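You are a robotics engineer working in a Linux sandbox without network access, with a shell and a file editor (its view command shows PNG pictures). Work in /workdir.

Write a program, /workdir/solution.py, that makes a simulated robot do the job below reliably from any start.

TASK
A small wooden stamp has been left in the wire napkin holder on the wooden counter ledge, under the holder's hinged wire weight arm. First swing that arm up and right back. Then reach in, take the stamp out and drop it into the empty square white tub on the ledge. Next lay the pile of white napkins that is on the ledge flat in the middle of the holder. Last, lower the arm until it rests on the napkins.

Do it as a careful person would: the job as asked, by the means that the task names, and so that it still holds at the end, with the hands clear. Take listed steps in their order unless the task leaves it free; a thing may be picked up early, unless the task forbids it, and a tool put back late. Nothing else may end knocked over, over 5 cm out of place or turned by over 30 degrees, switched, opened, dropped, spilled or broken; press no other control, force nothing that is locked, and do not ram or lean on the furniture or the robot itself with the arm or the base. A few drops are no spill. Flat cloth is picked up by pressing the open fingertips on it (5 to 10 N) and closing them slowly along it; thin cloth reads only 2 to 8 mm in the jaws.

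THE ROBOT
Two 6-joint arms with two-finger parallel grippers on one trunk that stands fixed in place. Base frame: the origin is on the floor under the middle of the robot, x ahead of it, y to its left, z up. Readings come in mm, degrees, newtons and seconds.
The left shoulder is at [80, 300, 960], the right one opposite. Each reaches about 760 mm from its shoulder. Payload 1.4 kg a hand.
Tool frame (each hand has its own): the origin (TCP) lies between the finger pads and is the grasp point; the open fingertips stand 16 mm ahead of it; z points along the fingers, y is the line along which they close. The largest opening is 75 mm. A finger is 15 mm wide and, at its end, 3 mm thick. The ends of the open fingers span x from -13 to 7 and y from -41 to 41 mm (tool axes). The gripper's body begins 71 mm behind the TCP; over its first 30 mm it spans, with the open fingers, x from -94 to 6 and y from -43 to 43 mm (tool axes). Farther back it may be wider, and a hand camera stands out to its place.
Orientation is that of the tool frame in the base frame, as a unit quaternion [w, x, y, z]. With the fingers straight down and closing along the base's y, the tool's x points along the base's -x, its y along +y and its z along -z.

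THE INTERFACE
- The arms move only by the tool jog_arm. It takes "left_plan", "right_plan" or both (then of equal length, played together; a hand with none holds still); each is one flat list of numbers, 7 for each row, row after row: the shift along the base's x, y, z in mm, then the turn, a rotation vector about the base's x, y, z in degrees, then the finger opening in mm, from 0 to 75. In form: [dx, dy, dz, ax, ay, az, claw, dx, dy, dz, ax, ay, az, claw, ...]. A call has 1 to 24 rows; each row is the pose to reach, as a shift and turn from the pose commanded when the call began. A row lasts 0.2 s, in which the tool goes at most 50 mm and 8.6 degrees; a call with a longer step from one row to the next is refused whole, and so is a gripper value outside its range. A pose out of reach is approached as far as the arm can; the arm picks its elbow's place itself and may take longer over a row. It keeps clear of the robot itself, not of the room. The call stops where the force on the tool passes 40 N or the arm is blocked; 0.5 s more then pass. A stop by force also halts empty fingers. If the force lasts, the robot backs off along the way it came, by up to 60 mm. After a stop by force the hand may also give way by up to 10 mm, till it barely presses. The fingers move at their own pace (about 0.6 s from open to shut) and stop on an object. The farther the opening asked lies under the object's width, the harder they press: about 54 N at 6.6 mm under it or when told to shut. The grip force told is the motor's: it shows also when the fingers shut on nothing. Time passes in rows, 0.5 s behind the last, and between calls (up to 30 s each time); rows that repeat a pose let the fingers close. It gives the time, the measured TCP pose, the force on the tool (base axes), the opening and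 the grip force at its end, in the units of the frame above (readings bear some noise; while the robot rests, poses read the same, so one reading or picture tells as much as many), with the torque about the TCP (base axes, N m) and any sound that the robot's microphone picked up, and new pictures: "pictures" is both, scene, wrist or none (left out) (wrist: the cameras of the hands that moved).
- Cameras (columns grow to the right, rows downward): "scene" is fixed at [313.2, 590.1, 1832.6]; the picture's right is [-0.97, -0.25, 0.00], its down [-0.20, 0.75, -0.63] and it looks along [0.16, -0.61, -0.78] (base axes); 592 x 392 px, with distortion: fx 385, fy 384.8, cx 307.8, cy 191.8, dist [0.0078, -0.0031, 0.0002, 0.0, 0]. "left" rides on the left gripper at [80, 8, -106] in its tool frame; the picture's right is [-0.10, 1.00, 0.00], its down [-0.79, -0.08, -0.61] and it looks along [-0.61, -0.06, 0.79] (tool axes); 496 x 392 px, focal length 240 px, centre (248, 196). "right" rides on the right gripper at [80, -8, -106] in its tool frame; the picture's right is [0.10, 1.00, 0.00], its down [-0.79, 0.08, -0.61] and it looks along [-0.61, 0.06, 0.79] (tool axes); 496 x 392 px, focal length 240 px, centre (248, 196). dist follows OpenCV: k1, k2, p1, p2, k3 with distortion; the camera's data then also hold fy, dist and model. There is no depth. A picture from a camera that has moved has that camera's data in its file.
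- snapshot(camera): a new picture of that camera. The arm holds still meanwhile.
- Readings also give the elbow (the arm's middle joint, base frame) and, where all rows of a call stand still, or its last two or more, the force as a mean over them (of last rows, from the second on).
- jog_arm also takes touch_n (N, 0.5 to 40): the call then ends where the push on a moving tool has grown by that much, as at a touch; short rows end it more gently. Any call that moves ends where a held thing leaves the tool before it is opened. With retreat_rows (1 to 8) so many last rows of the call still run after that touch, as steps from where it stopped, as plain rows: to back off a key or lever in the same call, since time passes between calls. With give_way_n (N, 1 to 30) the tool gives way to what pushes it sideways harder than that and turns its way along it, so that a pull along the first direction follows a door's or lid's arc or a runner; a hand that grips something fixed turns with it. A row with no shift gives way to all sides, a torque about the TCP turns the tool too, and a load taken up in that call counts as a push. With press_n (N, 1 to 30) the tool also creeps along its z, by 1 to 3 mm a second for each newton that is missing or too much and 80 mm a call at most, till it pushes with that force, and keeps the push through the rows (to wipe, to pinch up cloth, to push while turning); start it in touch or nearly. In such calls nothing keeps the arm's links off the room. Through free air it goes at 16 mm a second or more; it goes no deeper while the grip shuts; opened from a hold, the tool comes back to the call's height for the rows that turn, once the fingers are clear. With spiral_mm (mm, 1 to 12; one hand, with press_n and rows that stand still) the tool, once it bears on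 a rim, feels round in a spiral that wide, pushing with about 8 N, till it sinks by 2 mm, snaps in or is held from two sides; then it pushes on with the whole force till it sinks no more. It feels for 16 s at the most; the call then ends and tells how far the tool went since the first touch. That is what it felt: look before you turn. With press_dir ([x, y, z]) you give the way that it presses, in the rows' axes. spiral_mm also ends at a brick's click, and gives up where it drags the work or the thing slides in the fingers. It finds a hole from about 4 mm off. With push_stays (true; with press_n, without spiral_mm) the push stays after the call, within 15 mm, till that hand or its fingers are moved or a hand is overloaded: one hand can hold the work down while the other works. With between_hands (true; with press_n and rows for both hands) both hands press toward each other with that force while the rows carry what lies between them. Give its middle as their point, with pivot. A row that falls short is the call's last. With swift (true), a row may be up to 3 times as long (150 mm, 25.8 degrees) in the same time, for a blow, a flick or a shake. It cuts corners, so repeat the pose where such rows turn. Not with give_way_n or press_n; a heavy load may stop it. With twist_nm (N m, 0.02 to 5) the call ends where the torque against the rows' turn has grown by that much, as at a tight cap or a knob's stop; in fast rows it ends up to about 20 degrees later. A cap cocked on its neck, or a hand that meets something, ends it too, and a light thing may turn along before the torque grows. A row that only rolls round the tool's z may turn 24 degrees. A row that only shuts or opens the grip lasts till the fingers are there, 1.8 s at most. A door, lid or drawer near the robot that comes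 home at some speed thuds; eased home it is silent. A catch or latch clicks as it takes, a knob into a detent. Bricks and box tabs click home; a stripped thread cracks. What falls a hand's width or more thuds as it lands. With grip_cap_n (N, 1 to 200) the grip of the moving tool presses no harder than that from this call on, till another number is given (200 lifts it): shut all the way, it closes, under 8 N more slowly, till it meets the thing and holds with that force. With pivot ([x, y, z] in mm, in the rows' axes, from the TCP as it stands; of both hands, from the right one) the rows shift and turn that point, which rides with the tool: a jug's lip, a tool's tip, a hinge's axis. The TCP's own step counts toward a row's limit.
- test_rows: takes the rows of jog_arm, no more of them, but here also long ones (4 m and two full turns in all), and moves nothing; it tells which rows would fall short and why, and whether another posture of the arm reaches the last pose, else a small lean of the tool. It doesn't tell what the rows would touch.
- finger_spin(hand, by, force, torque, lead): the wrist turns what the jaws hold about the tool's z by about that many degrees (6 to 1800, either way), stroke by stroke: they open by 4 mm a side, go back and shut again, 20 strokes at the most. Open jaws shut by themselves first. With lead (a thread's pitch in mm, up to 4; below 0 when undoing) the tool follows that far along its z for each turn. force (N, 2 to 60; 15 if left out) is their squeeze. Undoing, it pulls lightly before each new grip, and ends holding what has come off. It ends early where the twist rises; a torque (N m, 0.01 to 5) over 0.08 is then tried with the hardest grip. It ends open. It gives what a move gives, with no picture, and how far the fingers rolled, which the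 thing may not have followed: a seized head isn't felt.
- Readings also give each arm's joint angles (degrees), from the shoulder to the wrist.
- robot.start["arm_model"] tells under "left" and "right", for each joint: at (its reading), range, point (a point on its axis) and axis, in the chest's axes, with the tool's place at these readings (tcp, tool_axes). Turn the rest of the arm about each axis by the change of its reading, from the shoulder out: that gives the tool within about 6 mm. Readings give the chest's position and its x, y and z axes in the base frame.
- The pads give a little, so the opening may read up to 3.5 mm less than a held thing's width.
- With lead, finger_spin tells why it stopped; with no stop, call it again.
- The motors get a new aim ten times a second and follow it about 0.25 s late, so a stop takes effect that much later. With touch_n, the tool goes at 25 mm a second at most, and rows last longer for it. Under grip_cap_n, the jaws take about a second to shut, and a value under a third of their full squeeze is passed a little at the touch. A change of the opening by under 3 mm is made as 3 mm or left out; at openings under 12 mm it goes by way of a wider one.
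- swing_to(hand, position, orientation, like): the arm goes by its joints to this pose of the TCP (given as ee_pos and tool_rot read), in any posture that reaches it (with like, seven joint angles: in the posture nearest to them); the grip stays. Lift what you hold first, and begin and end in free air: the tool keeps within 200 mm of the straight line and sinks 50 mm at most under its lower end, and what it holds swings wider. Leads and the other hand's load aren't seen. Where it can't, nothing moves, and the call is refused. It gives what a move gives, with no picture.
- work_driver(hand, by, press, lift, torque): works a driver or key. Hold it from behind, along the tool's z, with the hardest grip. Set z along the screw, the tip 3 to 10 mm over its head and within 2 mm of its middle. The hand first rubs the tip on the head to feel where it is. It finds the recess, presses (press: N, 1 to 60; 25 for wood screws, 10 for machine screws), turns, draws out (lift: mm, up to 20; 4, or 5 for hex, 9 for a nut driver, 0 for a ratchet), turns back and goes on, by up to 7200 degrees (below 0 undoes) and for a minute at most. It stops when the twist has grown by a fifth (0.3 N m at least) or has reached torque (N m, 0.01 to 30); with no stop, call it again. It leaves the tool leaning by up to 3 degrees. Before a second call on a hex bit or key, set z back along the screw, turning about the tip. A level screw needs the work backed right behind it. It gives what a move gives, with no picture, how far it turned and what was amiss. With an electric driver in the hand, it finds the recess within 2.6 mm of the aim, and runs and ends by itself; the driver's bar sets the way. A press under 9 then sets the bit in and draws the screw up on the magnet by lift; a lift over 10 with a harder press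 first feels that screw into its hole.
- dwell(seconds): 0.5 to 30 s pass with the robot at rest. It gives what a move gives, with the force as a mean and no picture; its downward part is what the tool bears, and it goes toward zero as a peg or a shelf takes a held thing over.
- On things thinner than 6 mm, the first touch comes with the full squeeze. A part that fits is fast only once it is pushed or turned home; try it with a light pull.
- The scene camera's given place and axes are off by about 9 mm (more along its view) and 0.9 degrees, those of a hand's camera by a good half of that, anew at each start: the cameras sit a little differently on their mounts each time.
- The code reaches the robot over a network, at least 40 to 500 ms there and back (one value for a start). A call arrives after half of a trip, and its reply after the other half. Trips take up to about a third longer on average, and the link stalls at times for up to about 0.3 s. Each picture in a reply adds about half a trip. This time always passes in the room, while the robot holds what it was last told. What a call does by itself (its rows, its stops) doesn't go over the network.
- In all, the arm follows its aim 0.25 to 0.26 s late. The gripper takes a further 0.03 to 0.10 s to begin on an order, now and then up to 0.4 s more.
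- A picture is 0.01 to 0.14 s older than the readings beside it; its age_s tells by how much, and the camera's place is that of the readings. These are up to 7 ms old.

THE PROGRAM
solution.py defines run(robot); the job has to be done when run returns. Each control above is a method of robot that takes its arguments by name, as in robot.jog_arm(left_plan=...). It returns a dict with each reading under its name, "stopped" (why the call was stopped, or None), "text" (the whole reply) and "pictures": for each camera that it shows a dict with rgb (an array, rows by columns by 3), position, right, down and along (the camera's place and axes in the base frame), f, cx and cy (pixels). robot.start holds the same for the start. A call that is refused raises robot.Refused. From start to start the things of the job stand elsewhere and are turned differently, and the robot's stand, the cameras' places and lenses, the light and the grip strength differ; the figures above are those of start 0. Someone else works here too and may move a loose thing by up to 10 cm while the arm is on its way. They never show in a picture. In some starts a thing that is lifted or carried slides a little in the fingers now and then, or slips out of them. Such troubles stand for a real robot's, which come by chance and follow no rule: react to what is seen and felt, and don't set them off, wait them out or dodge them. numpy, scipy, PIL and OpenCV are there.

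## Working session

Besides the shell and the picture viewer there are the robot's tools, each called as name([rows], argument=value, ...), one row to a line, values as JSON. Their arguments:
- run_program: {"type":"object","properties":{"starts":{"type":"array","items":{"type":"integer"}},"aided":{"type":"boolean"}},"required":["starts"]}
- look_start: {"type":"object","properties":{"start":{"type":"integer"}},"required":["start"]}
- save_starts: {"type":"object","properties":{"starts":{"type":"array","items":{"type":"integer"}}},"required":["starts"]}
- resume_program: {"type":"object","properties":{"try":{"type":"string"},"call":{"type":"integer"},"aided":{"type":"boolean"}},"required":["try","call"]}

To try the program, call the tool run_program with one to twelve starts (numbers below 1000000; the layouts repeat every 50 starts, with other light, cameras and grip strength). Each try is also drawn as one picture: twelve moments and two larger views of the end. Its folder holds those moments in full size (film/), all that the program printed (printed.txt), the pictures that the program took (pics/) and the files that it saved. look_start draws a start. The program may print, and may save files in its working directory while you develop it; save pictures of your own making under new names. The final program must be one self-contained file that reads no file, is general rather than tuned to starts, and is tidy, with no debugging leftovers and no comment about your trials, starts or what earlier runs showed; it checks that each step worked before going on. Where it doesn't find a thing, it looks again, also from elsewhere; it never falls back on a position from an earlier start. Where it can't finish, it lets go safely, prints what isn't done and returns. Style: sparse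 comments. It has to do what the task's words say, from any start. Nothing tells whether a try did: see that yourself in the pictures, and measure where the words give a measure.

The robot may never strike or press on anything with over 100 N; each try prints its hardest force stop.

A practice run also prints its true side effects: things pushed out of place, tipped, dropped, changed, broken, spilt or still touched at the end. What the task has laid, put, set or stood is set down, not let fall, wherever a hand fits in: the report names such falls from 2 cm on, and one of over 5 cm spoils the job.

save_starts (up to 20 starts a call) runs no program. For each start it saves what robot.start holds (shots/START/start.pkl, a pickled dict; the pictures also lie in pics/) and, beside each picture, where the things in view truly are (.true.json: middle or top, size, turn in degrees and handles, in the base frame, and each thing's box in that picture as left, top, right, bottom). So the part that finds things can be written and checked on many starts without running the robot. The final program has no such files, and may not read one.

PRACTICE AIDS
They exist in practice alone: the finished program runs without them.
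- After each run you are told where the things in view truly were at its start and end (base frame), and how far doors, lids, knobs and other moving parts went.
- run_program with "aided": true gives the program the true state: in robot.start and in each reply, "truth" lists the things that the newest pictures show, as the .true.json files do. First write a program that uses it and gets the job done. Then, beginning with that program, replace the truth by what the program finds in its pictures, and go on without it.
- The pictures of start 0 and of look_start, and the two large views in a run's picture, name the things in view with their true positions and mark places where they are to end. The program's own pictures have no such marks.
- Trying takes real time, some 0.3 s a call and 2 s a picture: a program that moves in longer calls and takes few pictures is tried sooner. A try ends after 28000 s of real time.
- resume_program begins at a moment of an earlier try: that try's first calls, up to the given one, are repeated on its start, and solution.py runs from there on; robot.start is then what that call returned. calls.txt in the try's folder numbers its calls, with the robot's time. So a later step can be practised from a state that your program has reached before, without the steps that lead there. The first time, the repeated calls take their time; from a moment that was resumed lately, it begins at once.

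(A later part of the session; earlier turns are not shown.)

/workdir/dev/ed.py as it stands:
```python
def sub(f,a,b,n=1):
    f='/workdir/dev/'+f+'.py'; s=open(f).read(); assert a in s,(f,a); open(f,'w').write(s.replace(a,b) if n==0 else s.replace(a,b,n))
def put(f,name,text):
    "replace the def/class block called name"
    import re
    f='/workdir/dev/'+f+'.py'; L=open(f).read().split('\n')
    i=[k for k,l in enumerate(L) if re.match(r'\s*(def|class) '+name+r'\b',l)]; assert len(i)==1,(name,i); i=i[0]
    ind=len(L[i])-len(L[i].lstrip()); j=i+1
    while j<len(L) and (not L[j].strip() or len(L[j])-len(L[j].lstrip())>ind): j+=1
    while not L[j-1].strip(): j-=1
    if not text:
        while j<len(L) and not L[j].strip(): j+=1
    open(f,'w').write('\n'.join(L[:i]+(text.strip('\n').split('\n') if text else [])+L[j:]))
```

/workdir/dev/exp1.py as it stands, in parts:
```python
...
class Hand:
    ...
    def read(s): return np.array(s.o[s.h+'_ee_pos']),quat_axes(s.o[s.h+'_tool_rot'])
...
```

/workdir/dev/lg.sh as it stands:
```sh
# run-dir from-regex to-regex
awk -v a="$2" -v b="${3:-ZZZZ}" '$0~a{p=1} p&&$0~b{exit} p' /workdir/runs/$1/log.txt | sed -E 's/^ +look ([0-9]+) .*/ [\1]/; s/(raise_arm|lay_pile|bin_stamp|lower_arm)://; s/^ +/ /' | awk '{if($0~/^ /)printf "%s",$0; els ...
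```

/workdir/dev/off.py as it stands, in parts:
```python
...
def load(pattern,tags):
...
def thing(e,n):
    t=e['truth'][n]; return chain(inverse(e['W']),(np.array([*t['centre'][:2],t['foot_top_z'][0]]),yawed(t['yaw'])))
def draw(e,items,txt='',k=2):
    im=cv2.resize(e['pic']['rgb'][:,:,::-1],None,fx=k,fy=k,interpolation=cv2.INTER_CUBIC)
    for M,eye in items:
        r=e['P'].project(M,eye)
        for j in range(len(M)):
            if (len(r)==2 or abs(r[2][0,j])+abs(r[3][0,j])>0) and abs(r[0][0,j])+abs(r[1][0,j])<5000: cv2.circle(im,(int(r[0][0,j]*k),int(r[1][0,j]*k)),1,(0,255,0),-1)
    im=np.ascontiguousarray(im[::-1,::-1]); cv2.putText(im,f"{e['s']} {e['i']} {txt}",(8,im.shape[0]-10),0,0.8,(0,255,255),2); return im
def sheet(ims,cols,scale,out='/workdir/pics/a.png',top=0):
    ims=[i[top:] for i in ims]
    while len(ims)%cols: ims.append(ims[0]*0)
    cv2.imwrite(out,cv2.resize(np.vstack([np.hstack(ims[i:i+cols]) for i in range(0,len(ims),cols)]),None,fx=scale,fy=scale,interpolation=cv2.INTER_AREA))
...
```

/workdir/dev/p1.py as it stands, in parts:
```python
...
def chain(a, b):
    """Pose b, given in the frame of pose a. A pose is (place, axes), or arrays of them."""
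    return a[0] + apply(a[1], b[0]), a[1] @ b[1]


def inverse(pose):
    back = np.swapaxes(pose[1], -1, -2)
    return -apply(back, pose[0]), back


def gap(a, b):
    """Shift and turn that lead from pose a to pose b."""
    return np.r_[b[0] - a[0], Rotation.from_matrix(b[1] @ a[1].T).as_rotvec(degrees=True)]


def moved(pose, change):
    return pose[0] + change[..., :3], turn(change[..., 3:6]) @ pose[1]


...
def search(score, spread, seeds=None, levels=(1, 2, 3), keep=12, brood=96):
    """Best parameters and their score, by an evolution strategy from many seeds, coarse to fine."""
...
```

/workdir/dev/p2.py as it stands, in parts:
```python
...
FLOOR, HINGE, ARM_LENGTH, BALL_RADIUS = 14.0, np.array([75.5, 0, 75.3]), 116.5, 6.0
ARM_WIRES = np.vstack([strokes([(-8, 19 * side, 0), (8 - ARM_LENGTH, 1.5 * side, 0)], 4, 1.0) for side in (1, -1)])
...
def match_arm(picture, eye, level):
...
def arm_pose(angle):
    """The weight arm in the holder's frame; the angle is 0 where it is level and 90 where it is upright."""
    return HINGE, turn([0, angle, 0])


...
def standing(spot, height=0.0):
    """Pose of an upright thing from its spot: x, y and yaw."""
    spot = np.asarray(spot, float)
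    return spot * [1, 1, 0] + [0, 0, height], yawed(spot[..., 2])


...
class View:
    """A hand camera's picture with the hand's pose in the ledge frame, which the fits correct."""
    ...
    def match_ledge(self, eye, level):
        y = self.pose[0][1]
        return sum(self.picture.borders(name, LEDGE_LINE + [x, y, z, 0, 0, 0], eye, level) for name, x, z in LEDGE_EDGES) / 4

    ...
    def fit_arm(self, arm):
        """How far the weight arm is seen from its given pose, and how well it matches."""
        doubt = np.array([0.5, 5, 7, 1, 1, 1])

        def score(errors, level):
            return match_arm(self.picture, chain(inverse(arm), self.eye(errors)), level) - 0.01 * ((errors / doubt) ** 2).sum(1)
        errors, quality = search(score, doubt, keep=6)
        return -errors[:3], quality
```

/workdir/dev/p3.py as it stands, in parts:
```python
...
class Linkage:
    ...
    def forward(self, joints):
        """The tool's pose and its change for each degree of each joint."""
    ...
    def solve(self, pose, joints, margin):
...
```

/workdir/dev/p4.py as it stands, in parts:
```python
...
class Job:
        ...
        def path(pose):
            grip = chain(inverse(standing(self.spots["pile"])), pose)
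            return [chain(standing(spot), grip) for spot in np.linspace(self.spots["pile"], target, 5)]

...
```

```bash
cd /workdir && sh dev/lg.sh 014_start2 raise_arm bin_stamp; sh dev/lg.sh 014_start2 'lay_pile:42'; sh dev/lg.sh 014_start0 lower_arm
```

```text
R 2/view_holder:3 (-114 -51 136) p48 lag (-0.2 0.4 -1.0) w75.0 [2] fit holder (0.5 6.7 -0.0) err (5.9 -0.0 -4.3 -2.4 -1.1 0.2) q 0.81 find stamp (0.1 -8.3 -1.7) q 0.91
R 5/approach:4 (-83 6.8 118) p33 lag (1.1 -0.1 -1.6) w60.1 [3] fit holder (1.8 8.6 0.0) err (7.6 -0.0 -4.2 -1.7 -1.4 1.1) q 1.00
R 6/approach:4 (-62 9.7 105) p33 lag (-1.1 -1.2 -0.0) w45.1 [4] fit holder (2.7 8.8 1.0) err (-0.4 0.0 -0.2 0.3 -0.2 1.4) q 1.04
R 7 (-47 7.6 94) p33 lag (0.9 0.4 0.6) w29.9
R 8 (-47 7.9 95) p33 lag (0.4 -0.3 -0.7) w29.9 TRUE holder (1.0 -0.0 46) y-0 t0
R 8 (-47 7.8 95) p33 lag (0.4 -0.2 -0.8) w11.7 TRUE arm 91.0 holder (5.0 4.0 46) y-0 t0 stamp (2.0 -6.0 48) y-0 t0
R 9 (70 6.1 199) p9 lag (-0.9 3.9 -7.3) w11.7
R 10 (70 5.8 200) p9 lag (-0.2 0.3 -0.6) w11.7
R 10 (70 5.9 200) p9 lag (-0.1 0.2 -0.7) w34.8
R 10 (42 7.1 200) p10 lag (-2.0 -1.4 4.9) w34.8
R 11 (35 9.1 195) p10 lag (-0.8 0.3 3.0) w44.7
R 11 (34 8.9 196) p10 lag (0.2 0.5 2.1) w44.7 [5] fit_arm (-0.2 -2.7 9.0) q 0.62
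R 13 (33 9.2 201) p10 lag (1.2 0.2 -3.0) w4.2
R 14 (45 6.4 211) p9 lag (2.2 0.5 -7.9) w4.2
R 14 (47 7.5 205) p10 lag (0.5 -0.5 -2.3) w4.2
R 14 (47 7.1 202) p10 lag (0.3 -0.1 0.2) w4.2 TRUE arm 92.2
R 15 (59 6.6 207) p10 lag (-0.3 0.6 -4.8) w4.2 TRUE arm 93.9
R 15 (62 6.7 206) p10 lag (-0.8 0.5 -4.4) w4.2 TRUE arm 94.9
R 15 (64 6.9 206) p10 lag (-0.1 0.4 -5.2) w4.2
R 15 (65 6.9 206) p10 lag (2.4 0.4 -5.6) w4.2 TRUE arm 95.0
R 15 (65 6.9 206) p10 lag (5.0 0.5 -5.9) w4.2 TRUE arm 94.9
R 16 (54 6.6 201) p10 lag (-1.5 0.5 4.7) w4.2
R 17 (38 8.0 210) p10 lag (-0.6 -1.2 -2.1) w44.7 [6] fit_arm (0.0 -0.5 2.0) q 0.68
R 19 (-26 4.5 219) p10 lag (-0.7 0.7 1.9) w44.7


L 42 (-89 254 67) p25 lag (0.6 -0.2 0.6) w13.0 [23] TRUE pile (12.0 14.0 127) y89 t12
L 45 (-33 15.1 139) p12 lag (-0.3 -0.9 0.5) w13.0 [24] fit holder (4.9 4.3 0.8) err (-2.0 0.0 1.5 0.8 0.2 1.1) q 0.76 TRUE pile (16.0 -0.0 72) y89 t38
L 48 (-23 3.8 105) p38 lag (-0.9 0.1 -0.8) w13.0 TRUE pile (16.0 -0.0 53) y89 t38
L 49 (-23 3.0 86) p38 lag (-1.1 0.9 1.3) w13.0 TRUE pile (16.0 -0.0 52) y90 t37
L 50 (-23 2.7 85) p37 lag (-0.4 1.2 -5.5) w13.0 TRUE pile (13.0 -0.0 45) y89 t27
L 51 (-23 3.0 85) p37 lag (-0.6 0.9 -5.6) w49.9 TRUE pile (15.0 2.0 25) y89 t3
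L 52 (-33 4.2 51) p38 lag (0.6 -0.4 1.6) w49.9 TRUE pile (19.0 1.9 22) y90 t0
L 53 (-58 4.2 51) p38 lag (0.4 -0.7 1.5) w49.9
L 54 (-122 32 154) p38 lag (0.7 0.3 -0.0) w49.9
L 55/view_holder:3 (-111 48 135) p48 lag (0.2 -0.7 0.1) w75.0 [25] fit holder (4.2 6.4 0.3) err (-3.0 0.0 -1.1 -0.3 -2.0 1.0) q 0.81 find pile (13.4 11.2 -90) q 0.79
L 58/park:2 (-232 299 191) p49 lag (1.1 0.9 -1.4) w75.0
R 2/view_holder:3 (-110 -37 134) p48 lag (-0.4 -1.9 0.7) w75.0 [26] fit holder (4.1 16.7 -0.8) err (-2.4 -0.0 9.1 -5.9 -1.2 -2.8) q 0.71
R 4 (-26 18.0 210) p10 lag (1.4 -0.9 0.6) w44.0
R 5 (44 16.0 201) p9 lag (0.7 0.2 -2.8) w44.0 [27] fit_arm (-0.1 -3.2 -9.4) q 0.39
R 5 (64 12.8 187) p10 lag (-0.1 -0.1 -1.3) w44.0 [28] fit_arm (0.2 -3.2 13.8) q 0.38
R 7 (70 10.9 193) p11 lag (2.3 -1.4 4.4) w29.7
R 7 (70 10.4 194) p11 lag (1.9 -0.9 4.1) w29.7
R 7 (70 10.6 194) p11 lag (2.2 -1.1 3.7) w29.7
R 7 (70 10.4 194) p11 lag (2.4 -0.9 4.0) w29.7
R 8 (71 10.5 194) p11 lag (5.0 -1.1 3.5) w29.9
R 9 (70 10.9 193) p11 lag (1.0 -0.4 0.1) w29.7 TRUE arm 93.7 holder (8.0 8.0 46) y2 t0 pile (22 5.9 22) y91 t0
R 9 (70 11.6 194) p11 lag (1.0 -1.1 -0.9) w11.7 [29] TRUE arm 33.1 holder (16.0 8.0 46) y1 t0 pile (31 6.9 22) y91 t0
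R 11 (-26 15.9 139) p26 lag (-8.2 0.0 -10.2) w11.7 [30] TRUE arm -5.9 holder (17.0 10.0 46) y-0 t0 pile (32 7.9 22) y90 t0
R 13 (-39 18.0 62) p34 lag (-4.0 -0.7 -2.5) w11.7 [31] TRUE arm -9.3
R 15 (-38 18.1 55) p35 lag (-4.6 -0.8 0.2) w11.7 TRUE arm -10.3
R 15 (-38 18.1 53) p34 lag (-4.1 -0.8 -0.6) w11.7 TRUE arm -11.3
R 15 (-37 18.3 51) p34 lag (-3.8 -0.9 -1.5) w11.7 TRUE arm -13.3
R 15 (-36 18.4 47) p35 lag (-3.9 -1.0 -0.5) w11.7 TRUE arm -14.6 pile (34 7.9 22) y89 t0
R 15 (-36 18.3 44) p35 lag (-3.6 -0.9 -0.8) w11.7 TRUE arm -15.4 pile (35 7.9 22) y89 t0
R 15 (-35 18.4 42) p34 lag (-2.9 -1.0 -2.1) w11.7 TRUE arm -16.9 pile (38 7.9 22) y89 t0
R 15 (-34 18.3 39) p34 lag (-3.0 -1.0 -1.9) w11.7 TRUE arm -17.2
R 15 (-34 18.2 39) p34 lag (-2.0 -0.9 -4.2) w11.7 TRUE arm -17.1 holder (17.0 11.0 46) y-0 t0 [32] TRUE arm -17.3 pile (38 7.9 22) y90 t0
R 17 (-34 18.3 40) p34 lag (-0.1 -0.1 -0.7) w11.7 TRUE arm -19.8 pile (39 11.9 22) y90 t0
R 17 (-32 20 43) p33 lag (-2.7 -2.3 -3.9) w34.5 TRUE arm -19.5 pile (38 11.9 22) y90 t0
R 17 (-57 24 69) p32 lag (-8.1 -3.6 -3.9) w34.5 [33]
R 19/view_holder:3 (-113 -72 142) p47 lag (-3.8 0.7 -1.7) w74.6 [34] fit holder (18.8 14.0 -0.9) err (-0.9 -0.0 2.6 -0.5 2.9 -1.6) q 0.77 angle -18.00 0.39
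R 20/park:2 (-219 -302 181) p55 lag (-1.8 2.1 -5.8) w74.6


R 2/view_holder:3 (-111 -68 135) p48 lag (-1.4 -0.6 -0.4) w74.8 [26] fit holder (2.6 -19.5 -0.8) err (-2.7 -0.0 16.0 0.8 0.3 1.5) q 0.88
R 4 (-27 -19.3 208) p10 lag (1.1 0.3 1.9) w43.9
R 5 (42 -19.2 200) p10 lag (0.8 -0.8 -2.0) w43.9 [27] fit_arm (0.1 -0.8 3.2) q 0.61
R 5 (62 -21 198) p10 lag (0.8 0.1 -0.6) w43.9 [28] fit_arm (0.1 -0.3 1.7) q 0.60
R 7 (70 -21 200) p10 lag (0.3 -0.4 -1.9) w28.9
R 7 (71 -21 199) p10 lag (-0.4 -0.8 -1.1) w28.9
R 8 (74 -23 197) p10 lag (0.4 1.1 0.5) w28.9
R 8 (77 -22 195) p10 lag (0.8 0.7 1.5) w28.9
R 8 (77 -22 196) p11 lag (3.5 0.6 0.9) w28.9
R 9 (76 -23 196) p11 lag (0.9 1.1 -0.1) w28.9 TRUE arm 95.9
R 9 (76 -22 194) p11 lag (0.4 -0.1 1.4) w11.6 [29] TRUE arm 23.6 holder (7.0 -0.1 45) y0 t0 pile (7.0 -0.1 22) y90 t0
R 11 (-37 -19.4 126) p28 lag (1.0 0.2 2.2) w11.6 [30] TRUE arm -10.7 holder (6.0 -0.1 45) y0 t0 pile (6.0 -0.1 22) y90 t0
R 13 (-44 -21 58) p35 lag (-0.8 1.8 0.6) w11.6 [31] TRUE arm -12.7
R 15 (-43 -21 54) p35 lag (-0.8 1.7 0.7) w11.6 TRUE arm -13.6
R 15 (-43 -20 53) p35 lag (-0.4 1.6 -0.6) w11.6 TRUE arm -15.7
R 15 (-42 -20 48) p35 lag (-0.9 1.6 0.9) w11.6 TRUE arm -16.5
R 15 (-41 -21 47) p35 lag (-0.9 1.7 -0.6) w11.6 TRUE arm -16.6 holder (7.0 -0.1 45) y0 t0 pile (7.0 -0.1 22) y90 t0
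R 15 (-40 -20 47) p34 lag (-1.0 1.2 -3.4) w11.6 TRUE arm -16.7 holder (9.0 0.9 45) y0 t0 pile (9.0 0.9 22) y90 t0
R 15 (-39 -19.6 46) p34 lag (-1.3 0.7 -5.6) w11.6 TRUE arm -16.6 [32] TRUE arm -16.5
R 17 (-39 -18.9 47) p34 lag (0.1 -0.7 -1.5) w11.6 TRUE arm -18.9 pile (9.0 -0.1 22) y90 t0
R 17 (-38 -19.4 47) p34 lag (-0.2 -0.2 -1.3) w34.7
R 17 (-71 -19.2 66) p34 lag (-0.8 0.6 3.6) w34.7 [33]
R 19/view_holder:3 (-119 -107 140) p48 lag (0.2 -0.3 -0.0) w74.5 [34] fit holder (10.0 -18.3 -1.1) err (2.5 0.0 0.4 0.8 1.7 0.1) q 0.95 angle -21.00 0.50
R 20/park:2 (-212 -299 181) p52 lag (1.1 0.3 -0.4) w74.5
```

```bash
cd /workdir && cat > dev/m1.py <<'EOF'
import pickle,glob,sys,numpy as np
np.set_printoptions(suppress=True,precision=1,linewidth=200)
for f in sorted(glob.glob(f'runs/{sys.argv[1]}/log.pkl')):
    P=pickle.load(open(f,'rb'))[1]; last={}
    for p in P:
        o=last.get(p['hand']); last[p['hand']]=p
        if o and abs(p['lag'][2])>float(sys.argv[2]) and 'survey' not in p['tag']:
            print(f[14:16],p['tag'][:20],'lag',p['lag'],'q',p['q'][1:4].round(),'dq',(p['q']-o['q'])[1:4],'lead',p['lead'][1:4].round(2).tolist(),'s',p['sense'][1:4],'sag',p['sag'][1:4].round(2).tolist())
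EOF
python dev/m1.py '014*' 4.5
```

```text
0/ raise_arm:9 lag [-0.   1.2 -4.7] q [34. 56. 12.] dq [ 12.5 -21.6 -19.1] lead [0.68, 0.11, -0.96] s [ 1. -1. -1.] sag [0.35, -0.77, 0.46]
0/ lay_pile:50 lag [-0.9  1.1 -5.1] q [39. 56. 46.] dq [-0.4  1.4 -2. ] lead [-0.63, 0.82, -0.5] s [-1.  1. -1.] sag [-0.22, -0.22, -0.23]
0/ lay_pile:51 lag [-1.   1.5 -4.6] q [39. 56. 45.] dq [-0.   0.1 -0.1] lead [-0.59, 0.75, -0.41] s [-1.  1. -1.] sag [-0.22, -0.22, -0.23]
0/ lower_arm:15 lag [-1.3  0.7 -5.6] q [24. 86. 22.] dq [-0.1  0.6 -1.2] lead [1.14, 0.53, 0.06] s [ 1.  1. -1.] sag [0.3, -0.08, 0.07]
2/ raise_arm:9 lag [-0.9  3.9 -7.3] q [36. 54.  8.] dq [ 13.  -22.2 -20.1] lead [1.14, -0.5, 0.01] s [ 1. -1. -1.] sag [0.36, -0.61, 0.33]
2/ raise_arm:10 lag [-2.  -1.4  4.9] q [30. 62.  6.] dq [-5.9  8.7 -1.8] lead [-1.03, 0.61, -0.72] s [-1.  1. -1.] sag [0.36, -0.61, 0.33]
2/ raise_arm:14 lag [ 2.2  0.5 -7.9] q [30. 60.  7.] dq [ 2.  -4.4  1.4] lead [1.09, -1.44, 1.17] s [ 1. -1.  1.] sag [-0.16, -0.84, 0.32]
2/ raise_arm:15 lag [-0.3  0.6 -4.8] q [34. 55.  9.] dq [ 2.6 -4.5  1. ] lead [0.74, -0.44, 0.22] s [ 1. -1.  1.] sag [0.34, -0.98, 0.29]
2/ raise_arm:15 lag [-0.1  0.4 -5.2] q [35. 53. 10.] dq [ 0.6 -1.1  0.5] lead [0.72, -0.31, 0.11] s [ 1. -1.  1.] sag [0.34, -0.98, 0.29]
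2/ raise_arm:15 lag [ 2.4  0.4 -5.6] q [36. 52. 11.] dq [ 0.4 -0.9  0.9] lead [1.05, -0.39, -0.54] s [ 1. -1.  1.] sag [0.34, -0.98, 0.29]
2/ raise_arm:15 lag [ 5.   0.5 -5.9] q [36. 51. 12.] dq [ 0.5 -1.2  1.2] lead [1.3, -0.28, -1.42] s [ 1. -1.  1.] sag [0.34, -0.98, 0.29]
2/ raise_arm:16 lag [-1.5  0.5  4.7] q [33. 58.  8.] dq [-3.5  7.  -3.5] lead [-0.38, -1.01, 0.23] s [-1.  1. -1.] sag [0.34, -0.98, 0.29]
2/ bin_stamp:2/view_sid lag [-1.5 -2.1 -6.6] q [-6. 79. 63.] dq [-23.    3.7  56.3] lead [-0.03, 0.44, -0.09] s [ 1. -1.  1.] sag [-0.04, -0.93, 0.26]
2/ lay_pile:50 lag [-0.4  1.2 -5.5] q [37. 64. 36.] dq [-1.   2.4 -2.5] lead [-0.28, 0.21, 0.59] s [-1.  1. -1.] sag [-0.18, -0.06, 0.11]
2/ lay_pile:51 lag [-0.6  0.9 -5.6] q [37. 64. 36.] dq [ 0.1 -0.2  0.2] lead [-0.36, 0.42, 0.37] s [-1.  1. -1.] sag [-0.18, -0.06, 0.11]
2/ lower_arm:11 lag [ -8.2   0.  -10.2] q [27. 67. 26.] dq [-13.7  20.1  13.9] lead [-0.04, 0.1, 0.63] s [-1.  1.  1.] sag [0.5, -0.69, -2.29]
2/ lower_arm:20/park:2 lag [-1.8  2.1 -5.8] q [-18.  88.  69.] dq [-26.4  11.1  20.7] lead [-0.29, -0.13, 0.51] s [-1. -1.  1.] sag [0.36, -0.78, 0.14]
21 raise_arm:9 lag [-2.   3.6 -7.2] q [24. 71.  5.] dq [ 10.5 -16.6 -23.5] lead [0.54, 0.33, -0.27] s [ 1. -1. -1.] sag [0.1, -0.27, 0.21]
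21 raise_arm:19 lag [ 1.8  0.2 -5. ] q [ 7. 86.  8.] dq [-11.1   9.8   2.3] lead [-0.38, 0.83, -0.35] s [-1.  1.  1.] sag [-0.2, -0.15, -0.11]
21 lay_pile:13/drag:22 lag [-1.5 -1.  -5.1] q [23. 68. 60.] dq [ 1.3 -9.7  8.1] lead [0.41, -0.26, 0.25] s [ 1. -1.  1.] sag [0.14, -1.27, 0.72]
21 lay_pile:49 lag [ 0.6 -0.4 -6.3] q [48. 40. 50.] dq [ 0.4 -2.7  1.8] lead [0.18, 0.29, -0.39] s [ 1. -1.  1.] sag [-0.63, -0.08, -0.17]
21 lower_arm:15 lag [-0.7  2.  -4.8] q [17. 93. 21.] dq [ 0.1  0.  -0.3] lead [0.72, 1.45, -1.34] s [ 1.  1. -1.] sag [-0.02, 0.33, -0.17]
```

```bash
cd /workdir && cat > dev/m2.py <<'EOF'
import pickle,glob,sys,numpy as np,re
np.set_printoptions(suppress=True,precision=2,linewidth=200,floatmode='fixed',sign=' ')
P=pickle.load(open(f'runs/{sys.argv[1]}/log.pkl','rb'))[1]; last={}
for p in P:
    o=last.get(p['hand']); last[p['hand']]=p
    if o and re.search(sys.argv[2],p['tag']):
        print(p['tag'][6:13],'dq',(p['q']-o['q'])[1:4],'lead',p['lead'][1:4],'w%.0f dt%.1f'%(p['w'],p['clock']-o['clock']))
EOF
python dev/m2.py 014_start2 'raise_arm:([5-9]|1)'; echo; python dev/m2.py 014_start21 'raise_arm:([5-9]|1)'; python -c "
import pickle;s=pickle.load(open('shots/2/start.pkl','rb'));print(s['arm_model']['right']['range'])"
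```

```text
arm:5/a dq [  5.37   5.07 -19.00] lead [ 1.00 -0.83 -0.51] w60 dt2.6
arm:6/a dq [ 2.87 -2.61  0.50] lead [ 0.71 -0.76  0.73] w45 dt2.0
arm:7 dq [ 2.73 -1.48 -1.06] lead [ 0.93 -1.16  0.00] w30 dt2.4
arm:8 dq [-0.09 -0.01  0.03] lead [ 0.45 -0.60  0.30] w30 dt0.9
arm:8 dq [-0.02  0.00  0.01] lead [ 0.46 -0.60  0.29] w12 dt2.7
arm:9 dq [ 12.99 -22.22 -20.12] lead [ 1.14 -0.50  0.01] w12 dt5.2
arm:10 dq [ 0.08 -0.20  0.04] lead [ 0.28 -0.42  0.29] w12 dt0.9
arm:10 dq [ 0.00 -0.02  0.02] lead [ 0.28 -0.39  0.26] w35 dt1.7
arm:10 dq [-5.86  8.65 -1.83] lead [-1.03  0.61 -0.72] w35 dt1.4
arm:11 dq [-1.72  3.53 -1.64] lead [-0.68 -0.49  0.33] w45 dt1.1
arm:11 dq [ 0.06 -0.63  1.01] lead [ 0.04 -1.33  0.63] w45 dt1.0
arm:13 dq [-0.10 -0.62  0.27] lead [ 0.17 -0.75  0.38] w4 dt3.2
arm:14 dq [ 1.99 -4.44  1.36] lead [ 1.09 -1.44  1.17] w4 dt1.5
arm:14 dq [ 0.58 -0.18  0.31] lead [ 1.03 -1.41  1.22] w4 dt1.1
arm:14 dq [ 0.31 -0.51  0.92] lead [ 0.83 -0.75  0.44] w4 dt1.0
arm:15 dq [ 2.63 -4.54  1.03] lead [ 0.74 -0.44  0.22] w4 dt1.5
arm:15 dq [ 0.81 -1.09  0.25] lead [ 0.64 -0.38  0.27] w4 dt1.0
arm:15 dq [ 0.64 -1.11  0.45] lead [ 0.72 -0.31  0.11] w4 dt1.1
arm:15 dq [ 0.39 -0.94  0.93] lead [ 1.05 -0.39 -0.54] w4 dt1.1
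arm:15 dq [ 0.48 -1.18  1.20] lead [ 1.30 -0.28 -1.42] w4 dt1.0
arm:16 dq [-3.51  7.02 -3.54] lead [-0.38 -1.01  0.23] w4 dt1.5
arm:17 dq [-3.12  3.08 -0.37] lead [-0.60 -0.09 -0.21] w45 dt1.3
arm:19 dq [-12.12  14.71  -1.64] lead [-0.61 -0.55  0.54] w45 dt1.9

arm:5/a dq [  6.18   4.24 -16.12] lead [ 0.22  0.59 -0.79] w60 dt2.8
arm:6/a dq [ 1.93 -0.37 -2.06] lead [ 0.36 -0.45 -0.52] w45 dt2.3
arm:7 dq [ 2.17  0.01 -3.39] lead [ 0.64 -0.72 -0.25] w30 dt2.7
arm:7 dq [ 0.21 -0.21  0.08] lead [ 0.66 -0.74  0.65] w30 dt1.2
arm:8 dq [ 0.03 -0.26  0.40] lead [ 0.07 -0.01 -0.20] w30 dt1.0
arm:8 dq [ 0.04 -0.04  0.15] lead [ 0.02  0.03 -0.36] w12 dt2.7
arm:9 dq [ 10.49 -16.62 -23.55] lead [ 0.54  0.33 -0.27] w12 dt5.4
arm:10 dq [-0.06 -0.01 -0.02] lead [ 0.15 -0.27  0.22] w12 dt1.0
arm:10 dq [-0.06  0.08 -0.05] lead [ 0.21 -0.35  0.27] w35 dt1.8
arm:10 dq [-5.13  6.28 -0.54] lead [-0.88  0.41 -0.27] w35 dt1.5
arm:11 dq [-1.02  1.67  0.20] lead [-1.00  0.70 -0.49] w45 dt1.2
arm:13 dq [-0.10  0.02 -0.01] lead [-0.89  0.68 -0.47] w3 dt3.5
arm:14 dq [ 2.28 -4.26  1.65] lead [ 0.17  0.17 -0.03] w3 dt1.5
arm:14 dq [-0.03  0.81 -0.61] lead [ 0.23  0.54 -0.40] w3 dt1.2
arm:15 dq [ 1.97 -3.14  0.96] lead [ 0.47 -0.32  0.14] w3 dt1.6
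arm:15 dq [ 0.33 -0.48 -0.07] lead [ 0.71 -0.52  0.28] w3 dt1.2
arm:15 dq [ 0.52 -0.62 -0.10] lead [ 0.76 -0.58  0.47] w3 dt1.1
arm:15 dq [ 0.58 -0.57 -0.05] lead [ 0.76 -0.72  0.62] w3 dt1.2
arm:15 dq [ 0.39 -0.79  0.69] lead [ 0.95 -0.63  0.01] w3 dt1.2
arm:16 dq [-2.93  3.63 -0.35] lead [-0.54  0.12 -0.10] w3 dt1.6
arm:17 dq [-2.26  2.51 -0.41] lead [-0.78  0.30 -0.10] w45 dt1.4
arm:19 dq [-11.14   9.75   2.33] lead [-0.38  0.83 -0.35] w45 dt2.0
[[-148.0, 173.0], [-88.0, 118.0], [0.0, 0.0], [2.0, 175.0], [-88.0, 88.0], [2.0, 178.0], [-118.0, 118.0]]
```

```bash
cd /workdir && python - <<'EOF'
import sys; sys.path.insert(0,'dev')
from ed import *
sub('p2','doubt = np.array([0.5, 5, 7, 1, 1, 1])','doubt = np.array([0.5, 7, 7, 3, 1.5, 1.5])')
EOF
cat > dev/c14.py <<'EOF'
from off import *
ims=[]
for e in load(sys.argv[1],lambda t,i:t in sys.argv[2].split(',')):
    v=View(e['P'],e['belief'],e['mt']); arm=chain(standing(e['spots']['holder']),arm_pose(90 if e['tag']=='raise_arm:11' else 96.5))
    doubt=np.array([0.5, 7, 7, 3, 1.5, 1.5])
    er,q=search(lambda x,l:match_arm(v.picture,chain(inverse(arm),v.eye(x)),l)-0.01*((x/doubt)**2).sum(1),doubt,keep=6)
    print(e['s'],e['i'],e['tag'],er,round(q,2))
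    eye=chain(inverse(arm),v.eye(er[None]))
    ims.append(draw(e,[(ARM_WIRES[::2,:3],eye),(np.array([[-ARM_LENGTH+6*np.cos(a),6*np.sin(a),0] for a in np.arange(8)*np.pi/4]),eye)])[340:784,330:690])
sheet(ims,6,0.6)
EOF
OMP_NUM_THREADS=1 python dev/c14.py '014*' lower_arm:5
```

```text
0 27 lower_arm:5 [ 0.   1.1 -3.1 -0.3  0.6  0. ] 0.61
0 28 lower_arm:5 [-0.1  1.1 -4.6 -0.6  1.3  0.2] 0.61
2 27 lower_arm:5 [  0.   10.2 -13.1  -1.1   2.1   0.3] 0.5
2 28 lower_arm:5 [-0.1  6.  -4.7  2.1 -0.6  0.1] 0.45
21 25 lower_arm:5 [-0.   7.  -7.4 -1.2  1.   0.3] 0.65
21 26 lower_arm:5 [-0.1  6.3 -8.7 -0.2  1.1  0.2] 0.57
```

View /workdir/pics/a.png

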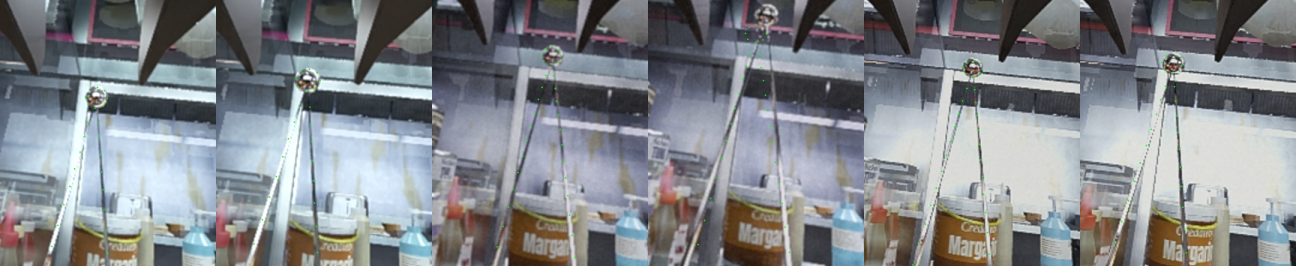

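```bash
cd /workdir && cat > dev/c15.py <<'EOF'
from off import *
from multiprocessing import Pool
cv2.setNumThreads(1)
exec(open('/workdir/dev/p3.py').read())
def one(i):
    e,n,match=J[i]; T=thing(e,n); v=View(e['P'],e['pose'],e['mt']); doubt=np.array([9,9,9,3,3,3.])
    def sc(x,l):
        eye=v.eye(x); return match(v.picture,chain(inverse(T),eye),l)+v.match_ledge(eye,l)-0.002*((x/doubt)**2).sum(1)
    x,q=search(sc,doubt)
    return dict(s=e['s'],cam=e['cam'],tag=e['tag'],read=e['read'],true=chain(e['W'],moved(e['pose'],x)),q=q,W=e['W'],i=e['i'])
J=[]
for e in load('010_*',lambda t,i:True):
    t=e['tag']; L=e['cam']=='left'
    if L and t in('side','pile','pile2'): J.append((e,'napkin pile',match_pile))
    elif not L and t in('side','tub','tub2'): J.append((e,'plastic tub',match_tub))
    elif t not in('pile3','tub3'): J.append((e,'wire napkin holder',match_holder))
print(len(J),{j[0]['tag'] for j in J})
with Pool(2) as p: R=p.map(one,range(len(J)))
pickle.dump(R,open('/workdir/dev/poses.pkl','wb'))
for r in R[:34]: print(r['s'],r['cam'][0],r['tag'],gap(r['read'],r['true']),round(r['q'],2))
EOF
OMP_NUM_THREADS=1 python dev/c15.py
```

```text
120 {'tub2', 'pile2', 'side', 'in', 'holder', 'pile', 'tub'}
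1 l in [ 1.1 -1.3 -2.8  3.8 -4.3 -2. ] 0.82
1 r in [-6.8  2.6  4.3 -1.7  1.  -1.1] 0.47
1 l holder [-2.3 -0.9  2.6  3.7 -3.6 -1.8] 1.04
1 l side [-2.6  8.   7.6  3.   0.  -2.5] 1.3
1 r holder [-4.5 -5.4 -2.5 -1.4  0.7 -0.2] 0.89
1 r side [-4.8  6.6 -2.5 -1.7  0.6 -1.5] 0.98
1 l pile [-2.5  0.1  4.6  3.2 -0.4 -2.3] 1.07
1 l pile2 [-6.6 -1.1  9.2  3.4 -1.3  0.1] 1.24
1 r tub [ 4.7 -3.3 -4.9 -1.1  1.6 -0.3] 0.93
1 r tub2 [ 4.2 -1.1 -5.9 -1.   1.5  0.2] 0.77
10 l in [-6.9  6.3 -8.1  1.2  2.3 -0.5] 0.62
10 r in [-6.7 -5.1  2.1  1.2  0.8 -1. ] 0.87
10 l holder [ -3.5  10.1 -11.    2.6   2.7  -0.6] 0.97
10 l side [-2.9  8.8 -1.8 -0.3  5.5 -2. ] 1.18
10 r holder [-4.7 -1.3  0.4  0.7  0.9 -1.3] 0.95
10 r side [-3.6  5.4  0.2  1.4  0.4 -1.2] 0.99
10 l pile [-7.2  0.6  1.4 -1.   6.8 -1.7] 1.02
10 l pile2 [  3.5   1.4 -13.9   1.1   4.5  -0.7] 1.19
10 r tub [ 2.9  0.4 -1.4  1.8  1.6 -0.1] 0.77
10 r tub2 [ 9.1  1.1 -6.7  1.8  0.6 -0.6] 0.73
12 l in [-3.7  6.7 -0.9 -1.8  1.1  1.8] 0.95
12 r in [-6.9 -1.1  7.2 -1.1 -0.6 -2.3] 0.78
12 l holder [-6.5  4.6 -0.4 -1.1  0.8  1.8] 1.16
12 l side [-2.6  4.   2.6 -2.7  1.4  1.1] 1.29
12 r holder [-5.8 -0.   2.6 -1.  -0.7 -1.9] 1.04
12 r side [-2.9  3.8  2.3 -0.8 -0.4 -1.9] 1.17
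12 l pile [-3.2 -0.6  1.9 -2.6  1.2  1.5] 1.19
12 l pile2 [-2.2  3.2 -2.4 -3.4  1.1 -0.1] 1.31
12 r tub [ 3.8 -1.2  1.9 -0.4  1.1 -0.5] 0.98
12 r tub2 [ 6.1  3.2 -3.2  0.   0.1 -1.4] 0.86
2 l in [-4.9 -2.4 -1.7  1.2 -1.8  2.8] 0.74
2 r in [-5.  -3.4 -3.2 -3.1  3.2  0.9] 0.71
2 l holder [-6.  -1.4  1.5  0.6 -1.2  2.4] 1.0
2 l side [-2.4  2.9  6.1 -0.1  0.3  1.7] 1.35
```

```bash
cd /workdir && cat > dev/c16.py <<'EOF'
from off import *
exec(open('/workdir/dev/p3.py').read())
R=pickle.load(open('/workdir/dev/poses.pkl','rb'))
G={}
for r in R: G.setdefault((r['s'],r['cam']),[]).append(r)
res={}
for (s,c),v in G.items():
    st=pickle.load(open(f'/workdir/shots/{s}/start.pkl','rb')); L=Linkage(st['arm_model'][c],np.array(st['chest position']))
    for r in v:
        r['qq']=L.solve(r['read'],L.rest,0)[0]; r['J']=L.forward(r['qq'])[1]; r['g']=gap(r['read'],r['true']); r['dq']=np.linalg.solve(r['J'],r['g'])
    m=np.mean([r['g'] for r in v],0); mq=np.mean([r['dq'] for r in v],0)
    for r in v: res.setdefault((c,r['tag']),[]).append(np.r_[r['g']-m,r['g']-r['J']@mq,r['dq']-mq,r['qq']])
for k,v in res.items():
    v=np.array(v); print(k,'q',v[:,18:].mean(0).round()); print('   const  mean',v[:,:6].mean(0),'sd',v[:,:6].std(0)); print('   joint  mean',v[:,6:12].mean(0),'sd',v[:,6:12].std(0))
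print('dq',np.mean([r['dq'] for r in R],0),np.std([r['dq'] for r in R],0))
EOF
OMP_NUM_THREADS=1 python dev/c16.py
```

```text
('left', 'in') q [ 14.   9.  66.  87.  85. -13.]
   const  mean [ 0.1  0.4 -1.9  0.4 -0.7  0.3] sd [2.9 4.  2.8 0.9 0.8 0.6]
   joint  mean [ 0.6 -0.2 -2.6  0.5 -0.8  0.4] sd [2.5 3.7 3.1 1.  0.5 0.3]
('left', 'holder') q [23. 13. 67. 71. 88. -0.]
   const  mean [-0.7 -0.1 -1.1  0.8 -0.7  0.4] sd [1.5 3.  1.8 0.6 0.7 0.3]
   joint  mean [-1.1 -1.2 -1.6  0.6 -0.7  0.4] sd [1.8 3.1 1.7 0.5 0.5 0.3]
('left', 'side') q [-3.  5. 72. 76. 90.  4.]
   const  mean [ 0.4  0.2  1.9 -0.3  0.6 -0.3] sd [1.5 4.1 2.6 0.7 0.7 0.6]
   joint  mean [ 1.9  1.3  1.6 -0.3  0.5 -0.3] sd [2.5 3.5 2.2 0.7 0.7 0.6]
('left', 'pile') q [-6. 19. 74. 60. 89.  1.]
   const  mean [-0.5  0.4  0.8 -0.7  0.6 -0.4] sd [2.4 8.5 2.7 1.1 1.  0.8]
   joint  mean [ 0.5  1.2 -0.1 -0.6  0.5 -0.5] sd [1.7 8.3 3.5 0.9 0.8 0.9]
('left', 'pile2') q [  3. -23. 140.   4.  96. -82.]
   const  mean [ 0.8 -0.9  0.2 -0.2  0.2 -0. ] sd [2.6 2.2 3.3 1.2 0.5 0.9]
   joint  mean [-0.4 -0.1  1.2 -0.4  0.1 -0.3] sd [2.9 1.8 3.3 0.8 0.4 0.6]
('right', 'in') q [ 14.   9.  66.  87.  85. -13.]
   const  mean [-4.6 -2.   3.6 -0.8 -0.4 -0.3] sd [1.6 2.1 4.2 0.6 0.6 0.6]
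   joint  mean [-4.2 -1.3  2.6 -0.1 -0.5 -0.5] sd [1.  2.8 2.7 0.5 0.4 0.3]
('right', 'holder') q [27. 17. 62. 71. 89.  2.]
   const  mean [-3.9 -3.1  0.5 -0.4 -0.5  0. ] sd [1.3 2.6 1.4 0.8 0.9 0.4]
   joint  mean [-3.4 -3.5 -0.4 -0.2 -0.4  0.1] sd [1.3 2.6 1.4 0.4 0.3 0.3]
('right', 'side') q [ 3.  6. 71. 75. 92.  7.]
   const  mean [-2.8  3.2  0.8 -0.  -0.2 -0.1] sd [1.2 3.6 1.6 0.6 0.5 0.5]
   joint  mean [-2.9  3.  -0.7  0.  -0.3 -0.1] sd [1.4 3.1 1.7 0.4 0.2 0.5]
('right', 'tub') q [ 6. 18. 61. 60. 95. 10.]
   const  mean [ 3.9  0.2 -0.7  0.5  0.7  0.3] sd [2.  3.3 2.  0.5 0.6 0.6]
   joint  mean [ 4.  -1.3 -1.7 -0.   0.7  0.4] sd [2.  3.8 1.1 0.4 0.4 0.6]
('right', 'tub2') q [ 6. 26. 54. 56. 95.  9.]
   const  mean [ 7.3  1.7 -4.1  0.7  0.3  0.1] sd [1.8 1.6 2.6 0.5 0.4 0.8]
   joint  mean [ 7.9 -0.4 -4.4 -0.   0.3  0.1] sd [1.6 1.7 2.2 0.4 0.3 0.5]
dq [ 0.2  0.  -0.6  1.1  0.8  0.4] [1.8 2.6 3.4 3.1 2.8 2.9]
```

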